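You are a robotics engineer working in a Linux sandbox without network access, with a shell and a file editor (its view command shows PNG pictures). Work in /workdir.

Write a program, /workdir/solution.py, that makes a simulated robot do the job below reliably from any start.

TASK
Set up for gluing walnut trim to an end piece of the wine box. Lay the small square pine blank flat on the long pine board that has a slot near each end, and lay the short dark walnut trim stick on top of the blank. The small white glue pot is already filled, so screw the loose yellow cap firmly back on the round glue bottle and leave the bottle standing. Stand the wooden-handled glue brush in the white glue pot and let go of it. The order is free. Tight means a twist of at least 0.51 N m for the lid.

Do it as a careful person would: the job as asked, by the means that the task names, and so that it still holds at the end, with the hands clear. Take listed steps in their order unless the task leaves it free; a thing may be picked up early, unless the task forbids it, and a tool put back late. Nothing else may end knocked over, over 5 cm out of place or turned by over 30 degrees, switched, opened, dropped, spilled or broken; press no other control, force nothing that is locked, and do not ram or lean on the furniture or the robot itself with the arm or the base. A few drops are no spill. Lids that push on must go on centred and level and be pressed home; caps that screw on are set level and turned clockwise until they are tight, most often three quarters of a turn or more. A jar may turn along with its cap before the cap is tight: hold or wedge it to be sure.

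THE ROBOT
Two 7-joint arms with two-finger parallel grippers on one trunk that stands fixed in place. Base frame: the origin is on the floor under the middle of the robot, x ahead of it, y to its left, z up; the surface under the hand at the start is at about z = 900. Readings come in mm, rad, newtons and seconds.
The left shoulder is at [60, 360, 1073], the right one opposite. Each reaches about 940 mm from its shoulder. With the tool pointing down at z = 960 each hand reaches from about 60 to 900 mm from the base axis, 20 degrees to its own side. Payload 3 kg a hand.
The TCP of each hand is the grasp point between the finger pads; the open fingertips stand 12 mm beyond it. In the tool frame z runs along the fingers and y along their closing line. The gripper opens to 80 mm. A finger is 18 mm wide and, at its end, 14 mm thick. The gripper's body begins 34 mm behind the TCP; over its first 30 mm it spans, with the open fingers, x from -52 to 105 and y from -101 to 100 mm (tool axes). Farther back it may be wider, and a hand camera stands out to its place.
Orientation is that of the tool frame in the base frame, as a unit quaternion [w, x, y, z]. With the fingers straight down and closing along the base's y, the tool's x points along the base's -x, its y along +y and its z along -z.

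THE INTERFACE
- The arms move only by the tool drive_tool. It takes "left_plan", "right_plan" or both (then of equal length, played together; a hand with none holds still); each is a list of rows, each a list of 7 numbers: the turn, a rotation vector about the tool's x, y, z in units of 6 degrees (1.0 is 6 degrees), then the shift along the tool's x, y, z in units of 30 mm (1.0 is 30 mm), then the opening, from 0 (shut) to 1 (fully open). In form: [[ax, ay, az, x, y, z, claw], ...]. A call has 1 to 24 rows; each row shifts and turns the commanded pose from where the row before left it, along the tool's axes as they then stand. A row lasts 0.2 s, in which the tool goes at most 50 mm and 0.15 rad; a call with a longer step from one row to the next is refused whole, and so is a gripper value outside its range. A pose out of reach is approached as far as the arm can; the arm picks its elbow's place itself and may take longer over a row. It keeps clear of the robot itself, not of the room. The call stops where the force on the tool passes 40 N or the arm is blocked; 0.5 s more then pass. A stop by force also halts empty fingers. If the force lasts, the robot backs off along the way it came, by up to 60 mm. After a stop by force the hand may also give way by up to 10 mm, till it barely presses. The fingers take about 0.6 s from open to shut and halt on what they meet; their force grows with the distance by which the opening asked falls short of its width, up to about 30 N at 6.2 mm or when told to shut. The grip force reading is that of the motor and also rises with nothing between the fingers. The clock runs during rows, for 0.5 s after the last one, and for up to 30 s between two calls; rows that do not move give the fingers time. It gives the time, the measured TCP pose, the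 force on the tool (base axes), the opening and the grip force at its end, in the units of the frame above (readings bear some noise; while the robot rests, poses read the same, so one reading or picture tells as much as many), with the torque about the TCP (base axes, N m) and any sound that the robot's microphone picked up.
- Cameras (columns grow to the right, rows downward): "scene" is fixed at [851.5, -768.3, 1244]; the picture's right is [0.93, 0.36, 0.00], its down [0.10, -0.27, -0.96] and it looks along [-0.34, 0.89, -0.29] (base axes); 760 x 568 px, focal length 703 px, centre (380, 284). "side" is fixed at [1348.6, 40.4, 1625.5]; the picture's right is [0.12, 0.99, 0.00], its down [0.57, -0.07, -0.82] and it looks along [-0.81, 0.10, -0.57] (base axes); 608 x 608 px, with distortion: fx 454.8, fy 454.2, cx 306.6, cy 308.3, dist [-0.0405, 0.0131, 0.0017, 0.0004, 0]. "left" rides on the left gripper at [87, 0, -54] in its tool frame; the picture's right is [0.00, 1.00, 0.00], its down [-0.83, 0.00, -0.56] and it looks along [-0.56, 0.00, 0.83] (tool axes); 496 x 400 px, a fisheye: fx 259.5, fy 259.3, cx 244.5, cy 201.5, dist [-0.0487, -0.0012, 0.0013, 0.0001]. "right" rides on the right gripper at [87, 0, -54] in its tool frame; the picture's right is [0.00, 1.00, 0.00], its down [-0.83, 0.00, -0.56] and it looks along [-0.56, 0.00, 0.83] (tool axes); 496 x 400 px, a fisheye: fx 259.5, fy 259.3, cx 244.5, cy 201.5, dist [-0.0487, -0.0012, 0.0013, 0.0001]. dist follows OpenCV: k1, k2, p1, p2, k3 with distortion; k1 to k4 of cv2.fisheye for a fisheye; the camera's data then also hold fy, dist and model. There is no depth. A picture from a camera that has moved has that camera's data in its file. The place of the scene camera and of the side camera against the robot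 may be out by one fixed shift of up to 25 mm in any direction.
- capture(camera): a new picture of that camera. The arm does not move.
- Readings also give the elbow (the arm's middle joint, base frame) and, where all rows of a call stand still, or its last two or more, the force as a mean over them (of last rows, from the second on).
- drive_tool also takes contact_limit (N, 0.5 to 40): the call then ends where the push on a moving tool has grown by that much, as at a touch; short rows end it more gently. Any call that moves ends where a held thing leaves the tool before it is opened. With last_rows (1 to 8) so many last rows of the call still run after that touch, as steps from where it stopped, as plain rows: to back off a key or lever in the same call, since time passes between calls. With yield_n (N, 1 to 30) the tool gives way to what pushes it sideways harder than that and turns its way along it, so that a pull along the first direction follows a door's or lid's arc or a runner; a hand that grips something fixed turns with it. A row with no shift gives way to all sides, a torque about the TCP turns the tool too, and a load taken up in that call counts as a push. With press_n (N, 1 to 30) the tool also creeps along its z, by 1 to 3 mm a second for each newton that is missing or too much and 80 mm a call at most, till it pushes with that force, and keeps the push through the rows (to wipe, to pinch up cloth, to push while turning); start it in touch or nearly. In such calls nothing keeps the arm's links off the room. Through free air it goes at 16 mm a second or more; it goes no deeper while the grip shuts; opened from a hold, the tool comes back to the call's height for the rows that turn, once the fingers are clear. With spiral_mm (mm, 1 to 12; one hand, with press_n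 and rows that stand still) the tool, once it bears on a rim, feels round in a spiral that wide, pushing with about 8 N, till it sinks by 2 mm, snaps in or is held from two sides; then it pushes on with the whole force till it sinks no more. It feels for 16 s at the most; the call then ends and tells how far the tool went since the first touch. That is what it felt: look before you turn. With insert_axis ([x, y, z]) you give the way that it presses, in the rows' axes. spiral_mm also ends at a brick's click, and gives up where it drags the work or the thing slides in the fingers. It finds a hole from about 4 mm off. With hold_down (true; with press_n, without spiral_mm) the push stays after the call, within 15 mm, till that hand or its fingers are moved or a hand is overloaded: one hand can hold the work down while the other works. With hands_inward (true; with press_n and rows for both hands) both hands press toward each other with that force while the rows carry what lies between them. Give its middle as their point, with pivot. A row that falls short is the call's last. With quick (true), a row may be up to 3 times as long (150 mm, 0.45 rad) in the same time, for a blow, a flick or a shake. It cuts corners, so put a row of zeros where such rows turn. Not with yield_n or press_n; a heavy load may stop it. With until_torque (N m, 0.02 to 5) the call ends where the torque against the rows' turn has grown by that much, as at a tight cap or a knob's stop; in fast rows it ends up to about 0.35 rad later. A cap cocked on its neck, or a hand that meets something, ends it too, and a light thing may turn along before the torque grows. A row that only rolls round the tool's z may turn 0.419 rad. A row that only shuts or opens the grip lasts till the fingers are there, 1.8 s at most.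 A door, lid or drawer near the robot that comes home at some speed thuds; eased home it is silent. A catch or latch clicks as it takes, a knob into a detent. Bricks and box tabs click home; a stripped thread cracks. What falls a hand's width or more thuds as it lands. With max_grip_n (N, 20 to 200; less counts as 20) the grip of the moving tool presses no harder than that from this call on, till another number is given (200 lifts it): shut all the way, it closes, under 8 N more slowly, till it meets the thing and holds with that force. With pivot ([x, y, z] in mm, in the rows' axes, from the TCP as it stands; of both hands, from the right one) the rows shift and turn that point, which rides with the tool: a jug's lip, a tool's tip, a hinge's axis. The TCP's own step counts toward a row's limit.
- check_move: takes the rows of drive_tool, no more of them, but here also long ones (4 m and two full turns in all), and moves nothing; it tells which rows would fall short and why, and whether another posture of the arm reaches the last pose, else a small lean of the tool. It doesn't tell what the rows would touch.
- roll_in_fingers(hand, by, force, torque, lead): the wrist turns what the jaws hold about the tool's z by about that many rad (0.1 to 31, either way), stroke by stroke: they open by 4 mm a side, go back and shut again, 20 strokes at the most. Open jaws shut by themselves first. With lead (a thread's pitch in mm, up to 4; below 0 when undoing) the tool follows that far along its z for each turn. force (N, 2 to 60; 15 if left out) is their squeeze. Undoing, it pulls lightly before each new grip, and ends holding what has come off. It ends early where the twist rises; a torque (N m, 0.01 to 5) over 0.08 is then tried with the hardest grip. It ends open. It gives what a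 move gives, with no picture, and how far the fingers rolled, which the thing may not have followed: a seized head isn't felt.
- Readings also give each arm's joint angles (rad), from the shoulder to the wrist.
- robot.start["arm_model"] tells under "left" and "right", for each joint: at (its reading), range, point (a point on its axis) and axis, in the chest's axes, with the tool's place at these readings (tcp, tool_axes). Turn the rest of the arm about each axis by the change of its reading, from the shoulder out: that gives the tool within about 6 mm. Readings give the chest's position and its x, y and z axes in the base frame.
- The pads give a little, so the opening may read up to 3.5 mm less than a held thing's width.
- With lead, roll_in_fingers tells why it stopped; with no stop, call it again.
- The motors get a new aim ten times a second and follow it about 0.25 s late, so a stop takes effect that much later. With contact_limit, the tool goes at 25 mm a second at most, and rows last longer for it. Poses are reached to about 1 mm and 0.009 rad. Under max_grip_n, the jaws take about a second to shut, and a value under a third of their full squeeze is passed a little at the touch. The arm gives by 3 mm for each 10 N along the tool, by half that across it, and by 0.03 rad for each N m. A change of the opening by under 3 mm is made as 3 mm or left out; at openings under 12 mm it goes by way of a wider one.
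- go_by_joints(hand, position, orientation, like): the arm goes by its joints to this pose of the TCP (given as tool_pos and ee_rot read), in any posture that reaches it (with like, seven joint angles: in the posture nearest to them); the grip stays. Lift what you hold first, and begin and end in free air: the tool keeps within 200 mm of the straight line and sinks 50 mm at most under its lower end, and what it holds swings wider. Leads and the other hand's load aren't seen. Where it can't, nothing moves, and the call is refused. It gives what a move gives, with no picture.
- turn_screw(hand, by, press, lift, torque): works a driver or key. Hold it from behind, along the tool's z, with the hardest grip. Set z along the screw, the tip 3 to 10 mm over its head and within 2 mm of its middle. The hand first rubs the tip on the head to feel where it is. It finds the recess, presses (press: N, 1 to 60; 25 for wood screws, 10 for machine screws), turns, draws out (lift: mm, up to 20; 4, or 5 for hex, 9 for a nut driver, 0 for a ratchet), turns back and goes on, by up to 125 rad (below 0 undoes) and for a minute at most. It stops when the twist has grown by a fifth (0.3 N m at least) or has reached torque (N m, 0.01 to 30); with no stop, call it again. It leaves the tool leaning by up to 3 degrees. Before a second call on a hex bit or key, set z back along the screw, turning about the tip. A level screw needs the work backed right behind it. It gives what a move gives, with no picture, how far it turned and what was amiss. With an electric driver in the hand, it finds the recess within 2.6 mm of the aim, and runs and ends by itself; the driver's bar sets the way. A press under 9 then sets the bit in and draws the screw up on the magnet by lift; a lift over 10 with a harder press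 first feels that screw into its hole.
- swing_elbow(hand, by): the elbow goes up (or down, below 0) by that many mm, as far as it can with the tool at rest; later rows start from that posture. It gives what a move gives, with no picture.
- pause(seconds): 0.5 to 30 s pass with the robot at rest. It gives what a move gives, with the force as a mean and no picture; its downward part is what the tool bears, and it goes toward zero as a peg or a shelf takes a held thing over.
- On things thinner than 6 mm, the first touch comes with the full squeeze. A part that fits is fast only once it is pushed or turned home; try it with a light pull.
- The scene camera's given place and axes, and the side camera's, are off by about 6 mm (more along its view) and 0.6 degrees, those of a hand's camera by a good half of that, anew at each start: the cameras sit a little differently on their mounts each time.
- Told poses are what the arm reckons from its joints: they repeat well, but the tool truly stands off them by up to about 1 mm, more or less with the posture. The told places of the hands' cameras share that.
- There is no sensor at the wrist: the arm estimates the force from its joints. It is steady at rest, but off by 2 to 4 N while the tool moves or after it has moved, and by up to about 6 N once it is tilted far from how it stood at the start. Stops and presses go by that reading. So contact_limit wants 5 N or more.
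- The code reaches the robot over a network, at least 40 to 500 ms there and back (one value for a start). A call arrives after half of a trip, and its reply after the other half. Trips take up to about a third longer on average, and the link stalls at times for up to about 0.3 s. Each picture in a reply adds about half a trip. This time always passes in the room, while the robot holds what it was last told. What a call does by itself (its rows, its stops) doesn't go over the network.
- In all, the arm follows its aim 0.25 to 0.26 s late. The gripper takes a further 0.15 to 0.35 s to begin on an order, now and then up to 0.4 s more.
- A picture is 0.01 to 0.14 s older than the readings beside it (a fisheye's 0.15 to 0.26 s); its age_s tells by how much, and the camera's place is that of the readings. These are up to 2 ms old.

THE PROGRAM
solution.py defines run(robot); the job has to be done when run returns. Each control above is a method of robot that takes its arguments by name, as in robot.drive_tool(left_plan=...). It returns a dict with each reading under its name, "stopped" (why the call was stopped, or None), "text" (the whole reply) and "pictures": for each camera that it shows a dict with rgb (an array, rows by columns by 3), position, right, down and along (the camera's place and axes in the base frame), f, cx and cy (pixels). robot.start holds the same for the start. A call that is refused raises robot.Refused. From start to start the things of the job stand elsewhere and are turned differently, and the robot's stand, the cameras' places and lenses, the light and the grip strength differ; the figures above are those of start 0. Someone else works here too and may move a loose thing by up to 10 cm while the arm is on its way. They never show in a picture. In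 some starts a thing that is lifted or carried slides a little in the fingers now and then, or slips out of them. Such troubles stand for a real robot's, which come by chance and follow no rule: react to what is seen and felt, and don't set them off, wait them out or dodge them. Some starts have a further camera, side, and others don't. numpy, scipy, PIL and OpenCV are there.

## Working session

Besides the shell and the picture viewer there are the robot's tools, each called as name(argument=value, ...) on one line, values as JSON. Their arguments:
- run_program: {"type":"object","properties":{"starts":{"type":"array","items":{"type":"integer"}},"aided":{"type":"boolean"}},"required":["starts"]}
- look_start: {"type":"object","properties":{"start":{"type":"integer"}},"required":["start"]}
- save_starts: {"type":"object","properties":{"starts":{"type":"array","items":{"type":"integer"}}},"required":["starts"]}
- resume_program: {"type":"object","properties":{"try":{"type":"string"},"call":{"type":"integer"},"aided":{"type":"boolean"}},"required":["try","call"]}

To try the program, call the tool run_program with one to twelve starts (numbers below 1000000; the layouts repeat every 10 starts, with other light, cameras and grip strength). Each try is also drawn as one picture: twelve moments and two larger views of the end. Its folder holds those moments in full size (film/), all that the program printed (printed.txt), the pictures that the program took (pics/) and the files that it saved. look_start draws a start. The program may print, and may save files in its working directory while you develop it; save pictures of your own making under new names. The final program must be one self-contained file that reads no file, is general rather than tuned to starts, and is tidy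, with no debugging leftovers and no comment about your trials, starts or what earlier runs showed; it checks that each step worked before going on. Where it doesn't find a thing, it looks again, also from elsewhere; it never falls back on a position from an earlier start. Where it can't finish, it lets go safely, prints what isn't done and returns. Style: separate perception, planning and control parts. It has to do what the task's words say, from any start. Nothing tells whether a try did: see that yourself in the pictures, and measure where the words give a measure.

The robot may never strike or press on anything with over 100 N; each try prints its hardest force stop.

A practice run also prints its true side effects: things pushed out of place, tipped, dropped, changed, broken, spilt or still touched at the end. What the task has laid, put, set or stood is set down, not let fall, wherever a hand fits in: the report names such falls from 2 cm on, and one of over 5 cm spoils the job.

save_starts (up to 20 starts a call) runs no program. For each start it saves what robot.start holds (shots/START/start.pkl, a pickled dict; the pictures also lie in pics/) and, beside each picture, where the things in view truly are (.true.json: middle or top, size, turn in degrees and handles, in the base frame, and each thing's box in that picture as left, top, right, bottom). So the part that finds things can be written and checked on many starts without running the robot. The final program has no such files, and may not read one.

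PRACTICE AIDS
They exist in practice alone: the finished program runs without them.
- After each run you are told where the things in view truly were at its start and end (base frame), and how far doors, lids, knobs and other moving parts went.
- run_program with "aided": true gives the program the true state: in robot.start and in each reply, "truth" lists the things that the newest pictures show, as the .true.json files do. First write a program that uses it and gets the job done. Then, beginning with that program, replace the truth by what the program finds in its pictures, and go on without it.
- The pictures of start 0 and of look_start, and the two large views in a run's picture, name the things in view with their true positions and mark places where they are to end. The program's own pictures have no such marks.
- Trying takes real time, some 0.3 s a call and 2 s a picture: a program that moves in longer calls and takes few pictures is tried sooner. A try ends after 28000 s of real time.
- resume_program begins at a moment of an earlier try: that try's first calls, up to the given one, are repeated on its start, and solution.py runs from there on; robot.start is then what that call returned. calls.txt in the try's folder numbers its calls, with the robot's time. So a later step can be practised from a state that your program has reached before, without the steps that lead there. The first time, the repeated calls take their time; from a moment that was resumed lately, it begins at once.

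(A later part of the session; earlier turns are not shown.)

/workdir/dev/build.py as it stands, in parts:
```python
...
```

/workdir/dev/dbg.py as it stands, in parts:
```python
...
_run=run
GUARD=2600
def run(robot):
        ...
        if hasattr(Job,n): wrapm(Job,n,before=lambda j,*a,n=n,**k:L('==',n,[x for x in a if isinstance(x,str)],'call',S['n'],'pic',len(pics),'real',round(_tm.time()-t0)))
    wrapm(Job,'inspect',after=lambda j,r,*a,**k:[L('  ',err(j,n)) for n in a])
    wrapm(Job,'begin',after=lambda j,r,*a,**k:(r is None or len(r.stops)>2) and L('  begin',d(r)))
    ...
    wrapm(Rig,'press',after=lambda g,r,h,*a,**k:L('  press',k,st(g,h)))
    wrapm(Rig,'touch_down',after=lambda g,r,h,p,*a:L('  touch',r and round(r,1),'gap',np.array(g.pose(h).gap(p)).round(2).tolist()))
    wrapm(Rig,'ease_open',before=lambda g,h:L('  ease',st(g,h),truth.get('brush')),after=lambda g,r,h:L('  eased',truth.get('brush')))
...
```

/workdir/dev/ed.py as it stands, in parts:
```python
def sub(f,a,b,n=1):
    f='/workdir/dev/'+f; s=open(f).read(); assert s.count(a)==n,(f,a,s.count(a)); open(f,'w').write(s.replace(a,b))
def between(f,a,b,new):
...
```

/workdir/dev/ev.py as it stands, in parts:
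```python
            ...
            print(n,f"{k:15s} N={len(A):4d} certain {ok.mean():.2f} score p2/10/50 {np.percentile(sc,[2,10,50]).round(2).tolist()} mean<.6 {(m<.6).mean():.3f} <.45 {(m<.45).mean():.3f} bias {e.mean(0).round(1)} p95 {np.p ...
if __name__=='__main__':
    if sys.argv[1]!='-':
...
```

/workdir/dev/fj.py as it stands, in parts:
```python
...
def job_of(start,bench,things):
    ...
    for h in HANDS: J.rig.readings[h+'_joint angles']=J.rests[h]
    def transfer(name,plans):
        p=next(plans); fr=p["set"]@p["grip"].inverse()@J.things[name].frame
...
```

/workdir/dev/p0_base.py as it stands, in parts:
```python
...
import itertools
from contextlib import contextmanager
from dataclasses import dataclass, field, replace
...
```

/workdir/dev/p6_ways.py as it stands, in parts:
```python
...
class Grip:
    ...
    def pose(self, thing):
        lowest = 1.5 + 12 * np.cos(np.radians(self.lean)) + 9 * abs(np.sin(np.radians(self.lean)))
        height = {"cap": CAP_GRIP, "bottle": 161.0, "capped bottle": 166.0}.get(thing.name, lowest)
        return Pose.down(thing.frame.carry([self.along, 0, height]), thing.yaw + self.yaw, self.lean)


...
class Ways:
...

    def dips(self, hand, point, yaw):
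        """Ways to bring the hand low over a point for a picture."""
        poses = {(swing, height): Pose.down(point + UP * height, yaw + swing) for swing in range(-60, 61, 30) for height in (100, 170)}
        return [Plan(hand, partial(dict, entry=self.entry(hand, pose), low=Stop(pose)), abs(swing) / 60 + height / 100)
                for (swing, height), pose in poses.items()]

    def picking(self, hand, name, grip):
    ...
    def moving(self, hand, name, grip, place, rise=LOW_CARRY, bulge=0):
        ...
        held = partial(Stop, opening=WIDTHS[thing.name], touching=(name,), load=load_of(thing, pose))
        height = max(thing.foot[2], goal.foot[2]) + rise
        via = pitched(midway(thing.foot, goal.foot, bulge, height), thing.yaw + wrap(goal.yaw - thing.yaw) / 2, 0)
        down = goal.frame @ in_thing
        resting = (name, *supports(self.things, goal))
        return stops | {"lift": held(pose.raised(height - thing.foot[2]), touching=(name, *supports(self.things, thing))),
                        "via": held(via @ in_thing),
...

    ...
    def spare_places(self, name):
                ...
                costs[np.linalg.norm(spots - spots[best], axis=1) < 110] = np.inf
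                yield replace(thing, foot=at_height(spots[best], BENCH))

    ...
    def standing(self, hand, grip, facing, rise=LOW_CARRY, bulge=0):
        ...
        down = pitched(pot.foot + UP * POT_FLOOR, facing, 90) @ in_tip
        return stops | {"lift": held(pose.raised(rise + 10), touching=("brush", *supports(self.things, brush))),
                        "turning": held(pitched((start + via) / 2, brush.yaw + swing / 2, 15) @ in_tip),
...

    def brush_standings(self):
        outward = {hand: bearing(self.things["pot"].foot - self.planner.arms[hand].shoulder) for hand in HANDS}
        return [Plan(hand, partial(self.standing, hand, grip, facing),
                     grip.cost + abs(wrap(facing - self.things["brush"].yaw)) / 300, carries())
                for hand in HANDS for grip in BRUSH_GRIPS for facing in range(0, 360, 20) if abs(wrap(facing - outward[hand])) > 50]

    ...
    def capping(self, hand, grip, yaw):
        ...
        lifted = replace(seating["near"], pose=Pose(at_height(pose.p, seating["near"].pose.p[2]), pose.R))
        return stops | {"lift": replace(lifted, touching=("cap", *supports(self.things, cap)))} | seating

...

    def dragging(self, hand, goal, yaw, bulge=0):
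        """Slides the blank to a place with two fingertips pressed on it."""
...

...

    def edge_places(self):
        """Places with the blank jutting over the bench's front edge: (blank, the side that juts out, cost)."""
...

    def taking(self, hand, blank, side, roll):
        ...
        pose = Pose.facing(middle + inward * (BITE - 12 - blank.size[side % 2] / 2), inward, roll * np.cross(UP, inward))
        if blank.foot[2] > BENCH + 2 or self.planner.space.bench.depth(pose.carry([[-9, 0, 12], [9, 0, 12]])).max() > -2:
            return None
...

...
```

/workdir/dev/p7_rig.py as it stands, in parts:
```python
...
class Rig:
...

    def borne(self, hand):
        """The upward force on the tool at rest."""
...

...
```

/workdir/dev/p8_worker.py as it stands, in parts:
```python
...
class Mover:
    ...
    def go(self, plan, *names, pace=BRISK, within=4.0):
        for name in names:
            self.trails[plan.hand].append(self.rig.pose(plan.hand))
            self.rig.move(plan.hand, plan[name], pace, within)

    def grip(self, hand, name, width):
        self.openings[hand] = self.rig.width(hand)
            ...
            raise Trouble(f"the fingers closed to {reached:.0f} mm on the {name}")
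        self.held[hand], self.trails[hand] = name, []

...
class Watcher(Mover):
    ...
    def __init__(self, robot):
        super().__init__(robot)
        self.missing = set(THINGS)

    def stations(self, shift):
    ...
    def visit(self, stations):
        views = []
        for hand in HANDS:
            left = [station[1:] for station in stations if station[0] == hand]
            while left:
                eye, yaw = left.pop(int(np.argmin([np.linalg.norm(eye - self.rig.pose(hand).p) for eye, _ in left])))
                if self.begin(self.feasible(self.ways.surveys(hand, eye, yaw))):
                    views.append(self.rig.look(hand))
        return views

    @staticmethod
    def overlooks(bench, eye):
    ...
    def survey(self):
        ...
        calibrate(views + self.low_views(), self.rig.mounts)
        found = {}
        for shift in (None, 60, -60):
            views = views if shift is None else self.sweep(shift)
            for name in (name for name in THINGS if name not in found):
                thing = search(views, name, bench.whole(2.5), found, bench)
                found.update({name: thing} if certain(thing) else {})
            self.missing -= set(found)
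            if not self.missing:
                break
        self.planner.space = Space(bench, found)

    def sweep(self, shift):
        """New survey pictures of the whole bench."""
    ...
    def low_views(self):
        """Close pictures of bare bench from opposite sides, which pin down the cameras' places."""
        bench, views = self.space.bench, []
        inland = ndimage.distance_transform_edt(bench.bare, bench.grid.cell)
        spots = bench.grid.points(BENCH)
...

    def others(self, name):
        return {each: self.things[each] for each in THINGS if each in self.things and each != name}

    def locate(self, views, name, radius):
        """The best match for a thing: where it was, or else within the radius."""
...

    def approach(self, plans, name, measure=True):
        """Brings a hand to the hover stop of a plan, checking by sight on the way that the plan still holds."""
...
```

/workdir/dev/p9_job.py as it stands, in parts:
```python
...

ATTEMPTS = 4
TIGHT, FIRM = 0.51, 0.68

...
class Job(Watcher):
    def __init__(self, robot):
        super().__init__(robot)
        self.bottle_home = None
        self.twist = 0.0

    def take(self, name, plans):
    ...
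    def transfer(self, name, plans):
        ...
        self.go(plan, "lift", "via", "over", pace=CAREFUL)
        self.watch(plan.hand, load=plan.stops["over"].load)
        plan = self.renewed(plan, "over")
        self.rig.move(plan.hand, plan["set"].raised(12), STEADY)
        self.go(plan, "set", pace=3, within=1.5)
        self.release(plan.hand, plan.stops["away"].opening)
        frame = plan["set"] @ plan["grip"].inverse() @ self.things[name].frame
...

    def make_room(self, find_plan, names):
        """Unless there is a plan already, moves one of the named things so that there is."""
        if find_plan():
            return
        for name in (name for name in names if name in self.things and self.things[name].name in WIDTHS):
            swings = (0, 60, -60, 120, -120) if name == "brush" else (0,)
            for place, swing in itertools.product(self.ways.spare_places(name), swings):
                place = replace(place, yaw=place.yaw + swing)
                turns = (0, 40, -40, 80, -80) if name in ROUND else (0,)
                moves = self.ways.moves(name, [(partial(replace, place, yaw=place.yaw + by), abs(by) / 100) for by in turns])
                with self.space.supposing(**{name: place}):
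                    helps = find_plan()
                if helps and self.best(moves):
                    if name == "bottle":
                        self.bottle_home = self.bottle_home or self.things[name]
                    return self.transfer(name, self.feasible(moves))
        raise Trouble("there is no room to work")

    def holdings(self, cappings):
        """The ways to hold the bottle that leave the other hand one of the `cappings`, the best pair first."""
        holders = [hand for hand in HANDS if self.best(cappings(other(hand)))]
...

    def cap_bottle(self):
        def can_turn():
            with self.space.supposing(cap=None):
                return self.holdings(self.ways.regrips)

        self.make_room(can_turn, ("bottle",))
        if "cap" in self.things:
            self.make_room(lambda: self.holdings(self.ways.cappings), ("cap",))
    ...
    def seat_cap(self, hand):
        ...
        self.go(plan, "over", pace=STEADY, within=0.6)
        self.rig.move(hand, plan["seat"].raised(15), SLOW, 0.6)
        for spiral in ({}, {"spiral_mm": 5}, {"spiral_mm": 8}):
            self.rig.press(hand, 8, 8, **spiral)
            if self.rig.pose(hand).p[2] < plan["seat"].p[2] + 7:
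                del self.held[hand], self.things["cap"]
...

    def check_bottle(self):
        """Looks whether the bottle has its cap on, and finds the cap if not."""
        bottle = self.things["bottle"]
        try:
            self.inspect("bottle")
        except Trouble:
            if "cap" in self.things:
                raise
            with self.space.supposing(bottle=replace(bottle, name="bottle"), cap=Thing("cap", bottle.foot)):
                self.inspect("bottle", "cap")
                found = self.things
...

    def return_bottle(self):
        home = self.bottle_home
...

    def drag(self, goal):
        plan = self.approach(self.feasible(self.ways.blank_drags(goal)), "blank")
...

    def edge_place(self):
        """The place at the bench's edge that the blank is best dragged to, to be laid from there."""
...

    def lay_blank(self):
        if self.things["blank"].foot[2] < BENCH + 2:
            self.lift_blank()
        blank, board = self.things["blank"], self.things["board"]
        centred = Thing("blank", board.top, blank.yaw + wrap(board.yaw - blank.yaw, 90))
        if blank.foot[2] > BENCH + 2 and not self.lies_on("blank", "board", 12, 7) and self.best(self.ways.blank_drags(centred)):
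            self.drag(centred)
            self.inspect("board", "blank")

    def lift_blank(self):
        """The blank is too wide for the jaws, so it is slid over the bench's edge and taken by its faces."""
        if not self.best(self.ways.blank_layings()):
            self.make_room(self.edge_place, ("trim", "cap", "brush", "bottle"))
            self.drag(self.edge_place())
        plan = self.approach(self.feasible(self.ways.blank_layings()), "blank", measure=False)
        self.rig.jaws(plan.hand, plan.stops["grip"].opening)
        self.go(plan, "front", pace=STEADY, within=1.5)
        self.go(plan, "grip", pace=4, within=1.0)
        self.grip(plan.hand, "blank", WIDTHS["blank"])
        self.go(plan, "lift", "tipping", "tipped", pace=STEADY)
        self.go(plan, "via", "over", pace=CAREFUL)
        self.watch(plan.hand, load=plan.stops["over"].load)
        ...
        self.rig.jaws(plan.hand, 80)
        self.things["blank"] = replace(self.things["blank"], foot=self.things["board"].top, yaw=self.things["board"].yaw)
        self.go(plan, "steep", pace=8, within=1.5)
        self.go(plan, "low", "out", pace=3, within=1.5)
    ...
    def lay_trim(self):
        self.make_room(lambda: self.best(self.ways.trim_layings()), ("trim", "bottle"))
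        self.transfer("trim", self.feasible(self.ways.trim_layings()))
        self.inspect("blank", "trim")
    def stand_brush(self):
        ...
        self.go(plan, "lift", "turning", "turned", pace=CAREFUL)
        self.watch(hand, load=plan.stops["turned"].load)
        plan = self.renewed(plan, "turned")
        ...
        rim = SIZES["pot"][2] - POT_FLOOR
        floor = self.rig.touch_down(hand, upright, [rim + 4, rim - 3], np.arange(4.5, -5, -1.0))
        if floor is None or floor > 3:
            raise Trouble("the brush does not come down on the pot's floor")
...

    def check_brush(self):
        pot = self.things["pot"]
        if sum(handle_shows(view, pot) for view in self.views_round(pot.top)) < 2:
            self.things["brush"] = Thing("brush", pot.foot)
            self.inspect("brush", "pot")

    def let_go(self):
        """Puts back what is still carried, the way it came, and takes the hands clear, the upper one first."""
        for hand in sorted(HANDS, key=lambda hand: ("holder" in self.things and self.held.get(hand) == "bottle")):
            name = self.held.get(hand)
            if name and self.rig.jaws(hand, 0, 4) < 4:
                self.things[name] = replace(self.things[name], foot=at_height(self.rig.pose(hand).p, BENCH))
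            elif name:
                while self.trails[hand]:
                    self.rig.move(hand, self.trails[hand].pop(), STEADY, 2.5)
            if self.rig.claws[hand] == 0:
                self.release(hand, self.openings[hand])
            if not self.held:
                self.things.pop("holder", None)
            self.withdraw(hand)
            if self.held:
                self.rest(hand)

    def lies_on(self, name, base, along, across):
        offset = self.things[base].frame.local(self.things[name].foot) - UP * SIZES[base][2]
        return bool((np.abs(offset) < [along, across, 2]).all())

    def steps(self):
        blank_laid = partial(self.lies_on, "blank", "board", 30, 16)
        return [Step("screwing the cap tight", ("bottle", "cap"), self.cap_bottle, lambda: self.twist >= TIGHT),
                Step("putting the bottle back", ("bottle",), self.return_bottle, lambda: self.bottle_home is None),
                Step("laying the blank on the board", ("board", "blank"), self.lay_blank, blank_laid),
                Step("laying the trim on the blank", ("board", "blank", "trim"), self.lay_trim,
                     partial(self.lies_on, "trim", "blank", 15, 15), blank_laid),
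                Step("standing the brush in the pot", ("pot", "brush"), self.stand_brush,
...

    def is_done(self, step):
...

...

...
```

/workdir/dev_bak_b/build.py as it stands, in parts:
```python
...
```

```bash
cd /workdir/dev; cat > /tmp/e.py <<'EOF'
import sys; sys.path.insert(0,'/workdir/dev')
from ed import *
f='p6_ways.py'
sub(f,'''        return Pose.down(thing.frame.carry([self.along, 0, height]), thing.yaw + self.yaw, self.lean)''',
'''        return thing.frame @ Pose.down([self.along, 0, height], self.yaw, self.lean)''')
sub(f,'touching=(name, *supports(self.things, thing))),','touching=contacts(self.things, thing)),')
sub(f,'''        height = max(thing.foot[2], goal.foot[2]) + rise
        via''','''        height = max(thing.underside()[:, 2].max(), goal.foot[2]) + rise
        via''')
sub(f,'''yield replace(thing, foot=at_height(spots[best], BENCH))''','''yield Thing(thing.name, at_height(spots[best], BENCH), thing.yaw)''')
sub(f,'''    def brush_standings(self):
''','''    def brush_standings(self):
        if not self.things["brush"].level:
            return []
''')
sub(f,'touching=("brush", *supports(self.things, brush))),','touching=contacts(self.things, brush)),')
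sub(f,'touching=("cap", *supports(self.things, cap)))}','touching=contacts(self.things, cap))}')
between(f,'    def dragging(','    def edge_places(','''    def dragging(self, hand, goal, yaw, lean, bulge=0):
        """Slides the blank to a place with two fingertips pressed on it, halting once short of the bench's edge."""
        blank, bench = self.things["blank"], self.planner.space.bench
        inward = bench.front.R[:, 0]
        end = Pose.down(np.zeros(3), yaw, lean)
        end = end.shifted(goal.top + inward * 7 - end.carry([-9 * np.sign(lean), 0, 12]))
        in_blank = goal.frame.inverse() @ end
        start = blank.frame @ in_blank
        short = goal.frame.shifted(inward * np.clip(min(40, bench.depth(blank.foot)) - bench.depth(goal.foot), 0, None))
        via = pitched(midway(blank.foot, short.p, 0, goal.foot[2]) + inward * bulge, blank.yaw + wrap(goal.yaw - blank.yaw) / 2, 0)
        clear = start.line_to(via @ in_blank, 15 if blank.level else 200, 180)[0]
        pressed = partial(Stop, opening=44, touching=("blank", *supports(self.things, goal)), load=load_of(blank, start))
        leaving = partial(pressed, touching=contacts(self.things, blank))
        return {"entry": self.entry(hand, start.raised(100)), "hover": Stop(start.raised(100)),
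                "above": Stop(start.raised(25), 44), "touch": leaving(start), "clear": leaving(clear),
                "via": pressed(via @ in_blank), "short": pressed(short @ in_blank), "end": pressed(end),
                "away": Stop(end.raised(100), 44, ("blank",))}

    def blank_drags(self, goal, cost=0.0):
        far = np.linalg.norm(goal.foot - self.things["blank"].foot) > 60
        detours = (((60,), 0.6), ((130,), 1.3)) if far and self.things["blank"].level else ()
        return [Plan(hand, partial(self.dragging, hand, goal, goal.yaw + yaw, lean), cost + (lean < 0) / 2, detours)
                for hand in HANDS for yaw in range(0, 360, 30) for lean in (12, -12)]

    def levelling_drags(self):
        """Ways to slide the blank off whatever it leans on."""
        blank, plans = self.things["blank"], []
        for distance, swing in itertools.product((70, 120, 180), (0, -35, 35, -70, 70, -110, 110)):
            foot = at_height(blank.foot + heading(bearing(blank.frame.R[:, 2]) + swing) * distance, BENCH)
            if self.planner.space.bench.depth(foot) > 30:
                plans += self.blank_drags(Thing("blank", foot, blank.yaw), distance / 100 + abs(swing) / 40)
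        return plans

''')
sub(f,'''        if blank.foot[2] > BENCH + 2 or self''','''        if not blank.level or blank.foot[2] > BENCH + 2 or self''')
sub(f,'''    def dips(self, hand, point, yaw):
        """Ways to bring the hand low over a point for a picture."""
        poses = {(swing, height): Pose.down(point + UP * height, yaw + swing) for swing in range(-60, 61, 30) for height in (100, 170)}
        return [Plan(hand, partial(dict, entry=self.entry(hand, pose), low=Stop(pose)), abs(swing) / 60 + height / 100)
                for (swing, height), pose in poses.items()]
''','''    def dips(self, hand, side):
        """Ways to bring the hand low over bare bench for a picture, the camera looking to one side of the arm."""
        bench, shoulder, plans = self.planner.space.bench, self.planner.arms[hand].shoulder, []
        spots = bench.grid.points(BENCH)[bench.bare]
        inland = ndimage.distance_transform_edt(bench.bare, bench.grid.cell)[bench.bare]
        costs = np.abs(np.linalg.norm((spots - shoulder)[:, :2], axis=1) - 560) / 2 - np.minimum(inland, 120)
        for rank in range(4):
            spot = spots[costs.argmin()]
            costs[np.linalg.norm(spots - spot, axis=1) < 90] = np.inf
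            for swing, height in itertools.product(range(-60, 61, 30), (100, 170)):
                pose = Pose.down(spot + UP * height, bearing(spot - shoulder) + 90 * side + swing)
                plans.append(Plan(hand, partial(dict, entry=self.entry(hand, pose), low=Stop(pose)),
                                  3 * rank + abs(swing) / 60 + height / 100))
        return plans
''')

f='p7_rig.py'
sub(f,'''    def borne(self, hand):''','''    def slide(self, hand, poses, force):
        """Draws the pressing fingers through these poses; tells whether they got to the last."""
        way = [self.pose(hand)]
        for pose in poses:
            way += way[-1].line_to(pose, 9, 3)
        return not self.drive(hand, way[1:] + way[-1:] * 2, press_n=force)

    def lower(self, hand, pose):
        """Sets down what the hand holds; if that has slid in the fingers, it meets its support early."""
        height = self.pose(hand).p[2] - pose.p[2]
        self.move(hand, pose.raised(np.clip(height, 0, 14)), STEADY, 1.5)
        self.drive(hand, self.pose(hand).line_to(pose, 2.5, 1), contact_limit=12)
        if self.pose(hand).p[2] > pose.p[2] + 11:
            raise Trouble("something is in the way of setting down")

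    def borne(self, hand):''')

f='p8_worker.py'
sub(f,'''            self.trails[plan.hand].append(self.rig.pose(plan.hand))
            self.rig.move(plan.hand, plan[name], pace, within)
''','''            self.rig.move(plan.hand, plan[name], pace, within)
            self.trails[plan.hand].append(plan[name])
''')
sub(f,'self.held[hand], self.trails[hand] = name, []','self.held[hand], self.trails[hand] = name, [self.rig.pose(hand)]')
sub(f,'''        self.missing = set(THINGS)
''','''        self.missing, self.doubted = set(THINGS), set()
''')
between(f,'''        found = {}
        for shift in (None''','    def sweep(','''        found = {}
        for shift in (None, 60, -60):
            views = views if shift is None else self.sweep(shift)
            for name in (name for name in THINGS if name not in found):
                thing = search(views, name, bench.whole(2.5), found, bench)
                found.update({name: thing} if certain(thing) else {})
            self.missing -= set(found)
            if not self.missing:
                break
        self.planner.space = Space(bench, found)

''')
between(f,'''        bench, views = self.space.bench, []
        inland''','    def others(','''        views = []
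        for hand, side in itertools.product(HANDS, (-1, 1)):
            plan = self.begin(self.feasible(self.ways.dips(hand, side)))
            if plan:
                self.go(plan, "low")
                views.append(self.rig.look(hand))
                self.go(plan, "entry")
        return views

''')
between(f,'    def locate(','    def approach(','''    def locate(self, views, name, grid):
        """The best match for a thing: where it was, or else on the grid; several views also show it if it lies tilted."""
        others = {each: thing for each, thing in self.others(name).items()
                  if thing.name not in OUTLINES or not refuted(fit(views, thing), 0.25)}
        kind, bench = self.things[name].name, self.space.bench
        found = [fit(views, self.things[name])]
        if not plausible(found[0], others, bench):
            found = [Thing(kind, np.zeros(3))]
        if merit(found[0]) < 0.9:
            found.append(search(views, kind, grid, others, bench))
        if len(views) > 1 and kind in TILTS and not any(certain(thing, 0.1) for thing in found):
            found.append(search(views, kind, grid, others, bench, TILTS[kind]))
        return max(found, key=merit)

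    def surroundings(self, name, radius):
        return Grid.around(self.things[name].foot, radius, 2.5)

    def views_round(self, point, swing=0):
        views = []
        first = bearing(point - self.arms[HANDS[int(point[1] < 0)]].shoulder) + swing
        for yaw in (first - 120, first, first + 120):
            plan = self.begin(self.feasible(self.ways.looks(point, yaw)))
            views += [self.rig.look(plan.hand)] if plan else []
        return views

    def inspect(self, *names):
        """Looks round the first thing's last place, then from further sides, then over the whole bench, until all are found."""
        point, views, due = self.things[names[0]].foot, [], list(names)
        for swing in (0, 60, None):
            views += self.sweep(self.planner.random.uniform(-60, 60)) if swing is None else self.views_round(point, swing)
            for name in list(due) * bool(views):
                thing = self.locate(views, name, self.space.bench.whole(2.5) if swing is None else self.surroundings(name, 200))
                if certain(thing):
                    self.things[name] = thing
                    due.remove(name)
            if not due:
                break
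        self.missing = self.missing.difference(names).union(due)

    def remeasure(self, hand, name):
        """Finds a thing anew in one picture; tells whether it could."""
        thing = self.locate([self.rig.look(hand)], name, self.surroundings(name, 60))
        if certain(thing):
            self.things[name] = thing
        return certain(thing)

    def watch(self, hand, exactly=None, roughly=None, load=NO_LOAD):
        """Looks once and notes what has been moved. A named thing must still be where it was, and may be measured anew.

        A mere doubt about a thing halts the work only once, since some things are hard to make out from some sides."""
        view = self.rig.look(hand)
        if len(load):
            view.hide(self.rig.pose(hand).carry(load[:, :3]))
        for name, known in self.others(self.held.get(hand)).items():
            ray, wanted = known.top - view.pose.p, name in (exactly, roughly)
            if known.name not in OUTLINES or not (wanted or np.linalg.norm(ray[:2]) < min(-2.2 * ray[2], 400)):
                continue
            seen = fit([view], known)
            if name == exactly and certain(seen):
                self.things[name] = seen
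            if certain(seen) or not refuted(seen, 0.6) or (seen.sighted < 0.65 and not wanted):
                continue
            elsewhere = self.locate([view], name, self.surroundings(name, 140))
            if certain(elsewhere, 0.12):
                self.things[name] = elsewhere
            elif refuted(seen, 0.45) and wanted and (name not in self.doubted or name == exactly and refuted(seen, 0.25)):
                self.doubted.add(name)
            else:
                continue
            if wanted:
                raise Trouble(f"the {name} is not where it was")

''')

f='p9_job.py'
sub(f,'ATTEMPTS = 4\n','ATTEMPTS = 6\nDRAG_FORCE = 12.0\n')
between(f,'    def transfer(','    def make_room(','''    def transfer(self, name, plans, onto=None):
        """Picks a thing up and sets it down."""
        plan = self.take(name, plans)
        self.go(plan, "lift", "via", "over", pace=CAREFUL)
        self.watch(plan.hand, roughly=onto, load=plan.stops["over"].load)
        plan = self.renewed(plan, "over")
        self.rig.lower(plan.hand, plan["set"])
        self.release(plan.hand, plan.stops["away"].opening)
        frame = plan["set"] @ plan["grip"].inverse() @ self.things[name].frame
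        self.things[name] = Thing(self.things[name].name, frame.p, bearing(frame.R[:, 0]))
        self.go(plan, "away", pace=STEADY, within=10)
        self.withdraw(plan.hand)

''')
sub(f,'''    def cap_bottle(self):
        def can_turn():
            with self.space.supposing(cap=None):
                return self.holdings(self.ways.regrips)

        self.make_room(can_turn, ("bottle",))
''','''    def bottle_handy(self):
        """Whether one hand can hold the bottle while the other turns a cap on it."""
        with self.space.supposing(cap=None):
            return bool(self.holdings(self.ways.regrips))

    def cap_bottle(self):
        self.make_room(self.bottle_handy, ("bottle",))
''')
sub(f,'plan["seat"].p[2] + 7:','plan["seat"].p[2] + 9.5:')
sub(f,'''        self.rig.move(hand, plan["seat"].raised(15), SLOW, 0.6)
''','''        self.rig.drive(hand, self.rig.pose(hand).line_to(plan["seat"].raised(15), 3, 1), contact_limit=10)
''')
between(f,'    def check_bottle(','    def return_bottle(','''    def check_bottle(self):
        """Looks whether the bottle has its cap on, and finds the cap if not."""
        self.inspect("bottle")
        bottle = self.things["bottle"]
        if "bottle" in self.missing and bottle.name == "capped bottle":
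            self.things.update(bottle=replace(bottle, name="bottle"), cap=Thing("cap", bottle.foot))
            self.twist = 0.0
            self.inspect("bottle", "cap")

''')
between(f,'    def drag(','    def edge_place(','''    def drag(self, plans):
        """Slides the blank. It lags behind the fingers, so it is measured again before the last stretch."""
        plan = self.approach(self.feasible(plans), "blank")
        hand, goal = plan.hand, plan.draft.args[1]
        self.rig.jaws(hand, plan.stops["touch"].opening)
        self.go(plan, "above", pace=STEADY, within=1.5)
        self.watch(hand, roughly="blank")
        self.rig.drive(hand, self.rig.pose(hand).line_to(plan["touch"].raised(4), 4, 1), contact_limit=12)
        self.rig.press(hand, DRAG_FORCE)
        sunk = plan["touch"].p[2] - self.rig.pose(hand).p[2]
        if sunk > 10:
            raise Trouble("the fingers have missed the blank")
        way = [plan[name].raised(-sunk) for name in ("clear", "via", "short")]
        slid = self.rig.slide(hand, way, DRAG_FORCE)
        frame = self.rig.pose(hand) @ plan["end"].inverse() @ goal.frame
        self.things["blank"] = Thing("blank", at_height(frame.p, goal.foot[2]), bearing(frame.R[:, 0]))
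        if slid and (self.remeasure(hand, "blank") or plan["touch"].gap(plan["end"])[0] < 50):
            blank, pose = self.things["blank"], self.rig.pose(hand)
            goal = replace(goal, yaw=blank.yaw + wrap(goal.yaw - blank.yaw, 90))
            end = goal.frame @ blank.frame.inverse() @ pose
            stops = {"here": replace(plan.stops["end"], pose=pose, load=NO_LOAD)}
            if blank.foot[2] == goal.foot[2] and self.passable(hand, stops | {"end": replace(stops["here"], pose=end)}):
                self.rig.slide(hand, [end], DRAG_FORCE)
                self.things["blank"] = goal
        self.rig.move(hand, self.rig.pose(hand).raised(25), SLOW, 12)
        self.rig.jaws(hand, 80)
        self.rig.move(hand, self.rig.pose(hand).raised(75), within=15)
        found = self.remeasure(hand, "blank")
        self.withdraw(hand)
        if not found:
            self.inspect("blank")

''')
between(f,'    def lay_blank(','''        plan = self.approach(self.feasible(self.ways.blank_layings())''','''    def lay_blank(self):
        """The blank is too wide for the jaws, so it is slid over the bench's edge and taken by its faces."""
        for _ in range(5):
            blank, board = self.things["blank"], self.things["board"]
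            centring = self.ways.blank_drags(Thing("blank", board.top, blank.yaw + wrap(board.yaw - blank.yaw, 90)))
            if "blank" in self.missing or self.lies_on("blank", "board", 14, 8):
                return
            if not blank.level:
                self.drag(self.ways.levelling_drags())
            elif blank.foot[2] > BENCH + 2:
                if self.blank_laid() and not self.best(centring):
                    return
                self.drag(centring)
                self.inspect("board", "blank")
            elif self.best(self.ways.blank_layings()):
                self.lift_blank()
            else:
                self.drag(self.ways.blank_drags(self.make_room(self.edge_place, ("trim", "cap", "brush", "bottle"))))

    def lift_blank(self):
''')
sub(f,'''        self.watch(plan.hand, load=plan.stops["over"].load)
        plan = self.renewed(plan, "over")
        self.rig.move(plan.hand, plan["set"].raised(10), STEADY)
        self.go(plan, "set", pace=3, within=1.5)
''','''        self.watch(plan.hand, roughly="board", load=plan.stops["over"].load)
        plan = self.renewed(plan, "over")
        self.rig.lower(plan.hand, plan["set"])
''')
sub(f,'''        self.things["blank"] = replace(self.things["blank"], foot=self.things["board"].top, yaw=self.things["board"].yaw)
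''','''        self.things["blank"] = Thing("blank", self.things["board"].top, self.things["board"].yaw)
''')
between(f,'    def make_room(','    def holdings(','''    def make_room(self, find_plan, names):
        """Gives what `find_plan` finds; if need be, one of the named things is moved first so that it finds something."""
        if found := find_plan():
            return found
        for name in (name for name in names if name in self.things and self.things[name].name in WIDTHS):
            swings = (0, 60, -60, 120, -120) if name == "brush" else (0,)
            for place, swing in itertools.islice(itertools.product(self.ways.spare_places(name), swings), 40):
                place = replace(place, yaw=place.yaw + swing)
                turns = (0, 40, -40, 80, -80) if name in ROUND else (0,)
                moves = self.ways.moves(name, [(partial(replace, place, yaw=place.yaw + by), abs(by) / 100) for by in turns])
                with self.space.supposing(**{name: place}):
                    found = find_plan()
                if found and self.best(moves):
                    if name == "bottle":
                        self.bottle_home = self.bottle_home or self.things[name]
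                    self.transfer(name, self.feasible(moves))
                    return found
        raise Trouble("there is no room to work")

''')
sub(f,'self.feasible(self.ways.trim_layings()))','self.feasible(self.ways.trim_layings()), onto="blank")')
sub(f,'''self.watch(hand, load=plan.stops["turned"].load)''','''self.watch(hand, roughly="pot", load=plan.stops["turned"].load)''')
sub(f,'np.arange(4.5, -5, -1.0))','np.arange(10.5, -5, -1.0))')
sub(f,'floor is None or floor > 3','floor is None or floor > 9')
between(f,'    def check_brush(','    def steps(','''    def check_brush(self):
        """Looks whether the brush stands in the pot, and finds it if not."""
        pot = self.things["pot"]
        if sum(handle_shows(view, pot) for view in self.views_round(pot.top)) < 2:
            self.things["brush"] = Thing("brush", pot.foot)
            self.inspect("pot", "brush")

    def put_back(self, hand):
        """Takes what the hand carries back the way it came."""
        trail = self.trails[hand]
        while len(trail) > 1:
            self.rig.move(hand, trail.pop(), STEADY, 10)
        self.rig.lower(hand, trail[0])

    def let_go(self):
        """Puts back what is still carried and takes the hands clear, the one that holds the bottle last."""
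        for hand in sorted(HANDS, key=lambda hand: self.held.get(hand) == "bottle"):
            name = self.held.get(hand)
            if name and self.rig.jaws(hand, 0, 4) < 4:
                self.things[name] = Thing(self.things[name].name, at_height(self.rig.pose(hand).carry([0, 0, 20]), BENCH))
            elif name:
                self.put_back(hand)
            if self.rig.claws[hand] == 0:
                self.release(hand, self.openings[hand])
            if not self.held:
                self.things.pop("holder", None)
            self.withdraw(hand)
            if self.held:
                self.rest(hand)

    def clear_up(self):
        for _ in range(4):
            with suppress(Trouble):
                return self.let_go()

    def lies_on(self, name, base, along, across):
        offset = self.things[base].frame.local(self.things[name].foot) - UP * SIZES[base][2]
        return self.things[name].level and bool((np.abs(offset) < [along, across, 2]).all())

    def blank_laid(self):
        return self.lies_on("blank", "board", 30, 16)

''')
between(f,'    def steps(',None,'''    def steps(self):
        """The brush comes last, as it is the easiest to upset; a bottle that has to be carried waits for a clear bench."""
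        bottle = [Step("screwing the cap tight", ("bottle", "cap"), self.cap_bottle, lambda: self.twist >= TIGHT),
                  Step("putting the bottle back", ("bottle",), self.return_bottle, lambda: self.bottle_home is None)]
        wood = [Step("laying the blank on the board", ("board", "blank"), self.lay_blank, self.blank_laid),
                Step("laying the trim on the blank", ("board", "blank", "trim"), self.lay_trim,
                     partial(self.lies_on, "trim", "blank", 15, 15), self.blank_laid)]
        brush = [Step("standing the brush in the pot", ("pot", "brush"), self.stand_brush,
                      lambda: self.things["brush"].name == "upright brush")]
        return (bottle + wood if self.bottle_first else wood + bottle) + brush

    def is_done(self, step):
        return not self.missing.intersection(step.names) and step.done()

    def is_due(self, step):
        return not self.missing.intersection(step.names) and not step.done() and step.ready()

    def check(self, names):
        """Looks again at the named things."""
        due = [name for name in names if name in self.things]
        if "bottle" in due:
            self.check_bottle()
        if "brush" in due and self.things["brush"].name == "upright brush":
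            self.check_brush()
        due = [name for name in due if name != "bottle" and self.things[name].name in OUTLINES]
        while due:
            together = [name for name in due if np.linalg.norm(self.things[name].foot - self.things[due[0]].foot) < 100]
            self.inspect(*together)
            due = [name for name in due if name not in together]

    def attempt(self, step):
        """Tries a step until it is done, clearing up and looking again after any trouble."""
        troubled = False
        for _ in range(ATTEMPTS):
            try:
                if troubled:
                    self.check(step.names)
                troubled = False
                if not self.is_due(step):
                    return
                step.do()
            except Trouble as trouble:
                print(f"While {step.what}: {trouble}.")
                troubled = True
                self.clear_up()
            if self.held:
                raise Trouble("a hand cannot be freed")

    def work(self):
        self.survey()
        self.bottle_first = "bottle" in self.missing or self.bottle_handy()
        for _ in range(3):
            for step in self.steps():
                self.attempt(step)
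            self.check(THINGS)
            if not any(map(self.is_due, self.steps())):
                return


def run(robot):
    job = Job(robot)
    try:
        job.work()
    except Trouble as trouble:
        print(f"Stopped: {trouble}.")
        job.clear_up()
    for name in sorted(job.missing):
        print(f"The {name} is not to be seen.")
    for step in job.steps():
        if not job.is_done(step):
            print(f"Not done: {step.what}.")
''')
sub(f,'''        self.bottle_home = None
        self.twist = 0.0
''','''        self.bottle_first, self.bottle_home, self.twist = True, None, 0.0
''')
sub('p0_base.py','from contextlib import contextmanager','from contextlib import contextmanager, suppress')
sub('dbg.py','''    wrapm(Rig,'touch_down',''','''    wrapm(Rig,'slide',after=lambda g,r,h,*a:L('  slid',r,st(g,h)))
    wrapm(Rig,'lower',after=lambda g,r,h,p:L('  lowered %.1f'%(g.pose(h).p[2]-p.p[2]),st(g,h)))
    wrapm(Job,'remeasure',after=lambda j,r,h,n:L('  remeasure pic',len(pics)-1,r,err(j,n)))
    wrapm(Rig,'touch_down',''')
sub('dbg.py','''[L('  ',err(j,n)) for n in a]''','''[L('  ',err(j,n),'MISSING' if n in j.missing else '') for n in a]''')
sub('dbg.py','GUARD=2600','GUARD=3000')
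EOF
python3 /tmp/e.py; cat > /tmp/f.py <<'EOF'
import sys; sys.path.insert(0,'/workdir/dev')
from fj import *
def test(J):
    W=J.ways
    def T(what,f):
        t=time.time()
        try: r=f()
        except Trouble as e: r='TROUBLE '+str(e)
        print(' ',what,r,'%.0fs'%(time.time()-t),flush=True)
    def cap():
        home=J.things['bottle']
        J.make_room(J.bottle_handy,("bottle",)); J.make_room(lambda: J.holdings(W.cappings),("cap",))
        h=J.holdings(W.cappings)[0]; links,hand=np.split(J.planner.body(h.hand,h.postures['grip']),[-6])
        with J.space.supposing(holder=Balls(hand)): c=J.best(W.cappings(other(h.hand)),{h.hand:links})
        J.things.pop('cap'); J.things['bottle']=replace(home,name='capped bottle')
        return d(h)+' | '+d(c)
    def blank():
        s=''
        if not J.best(W.blank_layings()):
            p=J.make_room(J.edge_place,("trim","cap","brush","bottle")); s=f'{p.foot} '+d(J.best(W.blank_drags(p)))+' | '; J.things['blank']=p
        s+=d(J.best(W.blank_layings())); J.things['blank']=Thing('blank',J.things['board'].top,J.things['board'].yaw); return s
    def trim():
        p=J.make_room(lambda: J.best(W.trim_layings()),("trim","bottle")); J.things['trim']=Thing('trim',J.things['blank'].top,J.things['board'].yaw); return d(p)
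    def brush(): return d(J.make_room(lambda: J.best(W.brush_standings()),("brush","bottle")))
    for f in ([cap,blank,trim,brush] if J.bottle_handy() else [blank,trim,cap,brush]): T(f.__name__,f)
if __name__=='__main__':
  for a in sys.argv[1:]:
    print('==',a); test(layout(int(a)) if len(a)==1 else from_run(a))
EOF
sed -i "s/def transfer(name,plans):/def transfer(name,plans,onto=None):/" fj.py
export OMP_NUM_THREADS=1; timeout 560 python3 /tmp/f.py 024_start40 023_start31 024_start42 024_start43 024_start44 > /tmp/a.txt 2>&1 & timeout 560 python3 /tmp/f.py 023_start35 024_start46 024_start47 024_start48 023_start39 023_start32 > /tmp/b.txt 2>&1; wait; cat /tmp/a.txt /tmp/b.txt
```

```text
== 024_start40
  cap right c0.8 0 78 | left c0.3 (300, 0, 60, 0) 300 9s
  blank [488.9 -53.9 900. ] right c0.4  435 12 | right c1.8 2 -1 3 16s
  trim right c0.8  (0, 0, 34.0, 0)  50 0 1s
  brush left c1.0 (180, 10, 36.0, -50) 140 1s
== 023_start31
  cap left c4.6 270 87 | right c2.6 (210, 0, 60, 0) 210 15s
  blank [ 238.5 -185.3  900. ] left c0.6  225 12 | left c3.0 2 1 3 25s
  trim right c4.4  (180, 0, 23.0, 0)  7s
   moved brush [375. 260. 900.] right c0.5  (0, 0, 36.0, 0) 
  brush left c7.0 (180, 20, 36.0, -66) 220 190 0 14s
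== 024_start42
   moved trim [515. 300. 900.] left c0.6  (0, 0, 34.0, 0) 
  blank [394.5 297.3 900. ] left c2.3  390 12 | left c2.3 0 -1 3 50 0 66s
  trim left c1.1  (180, 0, 34.0, 0)  50 0 1s
   moved bottle [495. 280. 900.] left c1.5  (60, 18, 60, 0) 
  cap right c1.6 30 78 | left c0.8 (330, 0, 60, 0) 330 13s
  brush left c4.7 (0, 0, 36.0, -66) 300 50 0 8s
== 024_start43
  cap right c0.9 345 78 | left c0.3 (330, 0, 60, 0) 330 9s
  blank [538.4 -39.1 900. ] right c0.6  60 12 | left c4.5 0 1 2 190 0 35s
  trim left c0.9  (180, 0, 34.0, 0)  50 0 1s
  brush left c2.9 (0, -10, 36.0, -50) 100 50 0 1s
== 024_start44
   moved cap [525. 515. 900.] left c2.4  (300, 0, 60, 0)  190 0
  cap right c2.6 15 87 | left c0.5 (60, 0, 60, 0) 60 24s
  blank [443.5 -54.7 900. ] right c0.5  330 12 | left c1.4 3 1 3 50 0 14s
  trim right c0.7  (0, 0, 34.0, 0)  50 0 1s
  brush left c5.4 (0, -20, 36.0, -66) 260 110 0 4s
== 023_start35
  cap right c1.6 0 78 | left c1.0 (240, 0, 60, 0) 240 24s
  blank [ 488.9 -138.4  900. ] right c0.4  450 12 | left c1.7 2 1 3 12s
  trim right c0.7  (180, 0, 34.0, 0)  50 0 1s
  brush left c1.1 (0, 0, 36.0, -50) 100 2s
== 024_start46
   moved cap [585. -60. 900.] left c5.1  (180, -30, 60, 0)  50 0
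  cap right c3.8 0 78 | left c0.5 (30, 0, 60, 0) 30 24s
  blank [495.  34. 900.] left c0.4  360 12 | right c1.2 3 -1 3 50 0 14s
  trim left c0.9  (180, 0, 34.0, 0)  50 0 1s
  brush left c1.6 (0, 0, 36.0, -50) 140 50 0 2s
== 024_start47
  cap right c1.3 15 78 | left c0.6 (0, 0, 60, 0) 0 11s
  blank [489.  -14.6 900. ] left c0.6  225 12 | right c1.3 2 -1 3 50 0 12s
  trim right c1.4  (0, -18, 34.0, 0)  50 0 1s
  brush left c4.0 (180, 0, 25.0, -25) 120 3s
== 024_start48
  cap right c2.1 105 78 | left c0.9 (0, 0, 60, 0) 0 14s
  blank [442.  -45.5 900. ] left c0.6  225 12 | right c3.1 3 -1 3 14 -130 22s
  trim right c1.1  (180, 0, 34.0, 0)  50 0 1s
  brush left c1.2 (0, 0, 36.0, -50) 240 2s
== 023_start39
  cap right c3.8 60 87 | left c1.7 (0, 0, 60, 0) 0 16s
  blank [ 493.9 -132.3  900. ] right c0.4  90 12 | left c1.3 3 1 3 50 0 16s
  trim right c1.5  (180, 0, 34.0, 0)  1s
  brush left c1.1 (0, 0, 36.0, -50) 100 2s
== 023_start32
Traceback (most recent call last):
  File "/tmp/f.py", line 28, in <module>
    print('==',a); test(layout(int(a)) if len(a)==1 else from_run(a))
                                                         ~~~~~~~~^^^
  File "/workdir/dev/fj.py", line 20, in from_run
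    s=St(run); i=s.n if i is None else i; K=s.known(min(i,len(s.pics)-1))
  File "/workdir/dev/st.py", line 6, in __init__
    S=s.S=pickle.load(open(f'/workdir/runs/{run}/state.pkl','rb'))
                      ~~~~^^^^^^^^^^^^^^^^^^^^^^^^^^^^^^^^^^^^^^^
FileNotFoundError: [Errno 2] No such file or directory: '/workdir/runs/023_start32/state.pkl'
```

```bash
cd /workdir/dev; python3 build.py dbg.py; python3 -c "import ast;ast.parse(open('../solution.py').read())"
```

```text
(no output)
```

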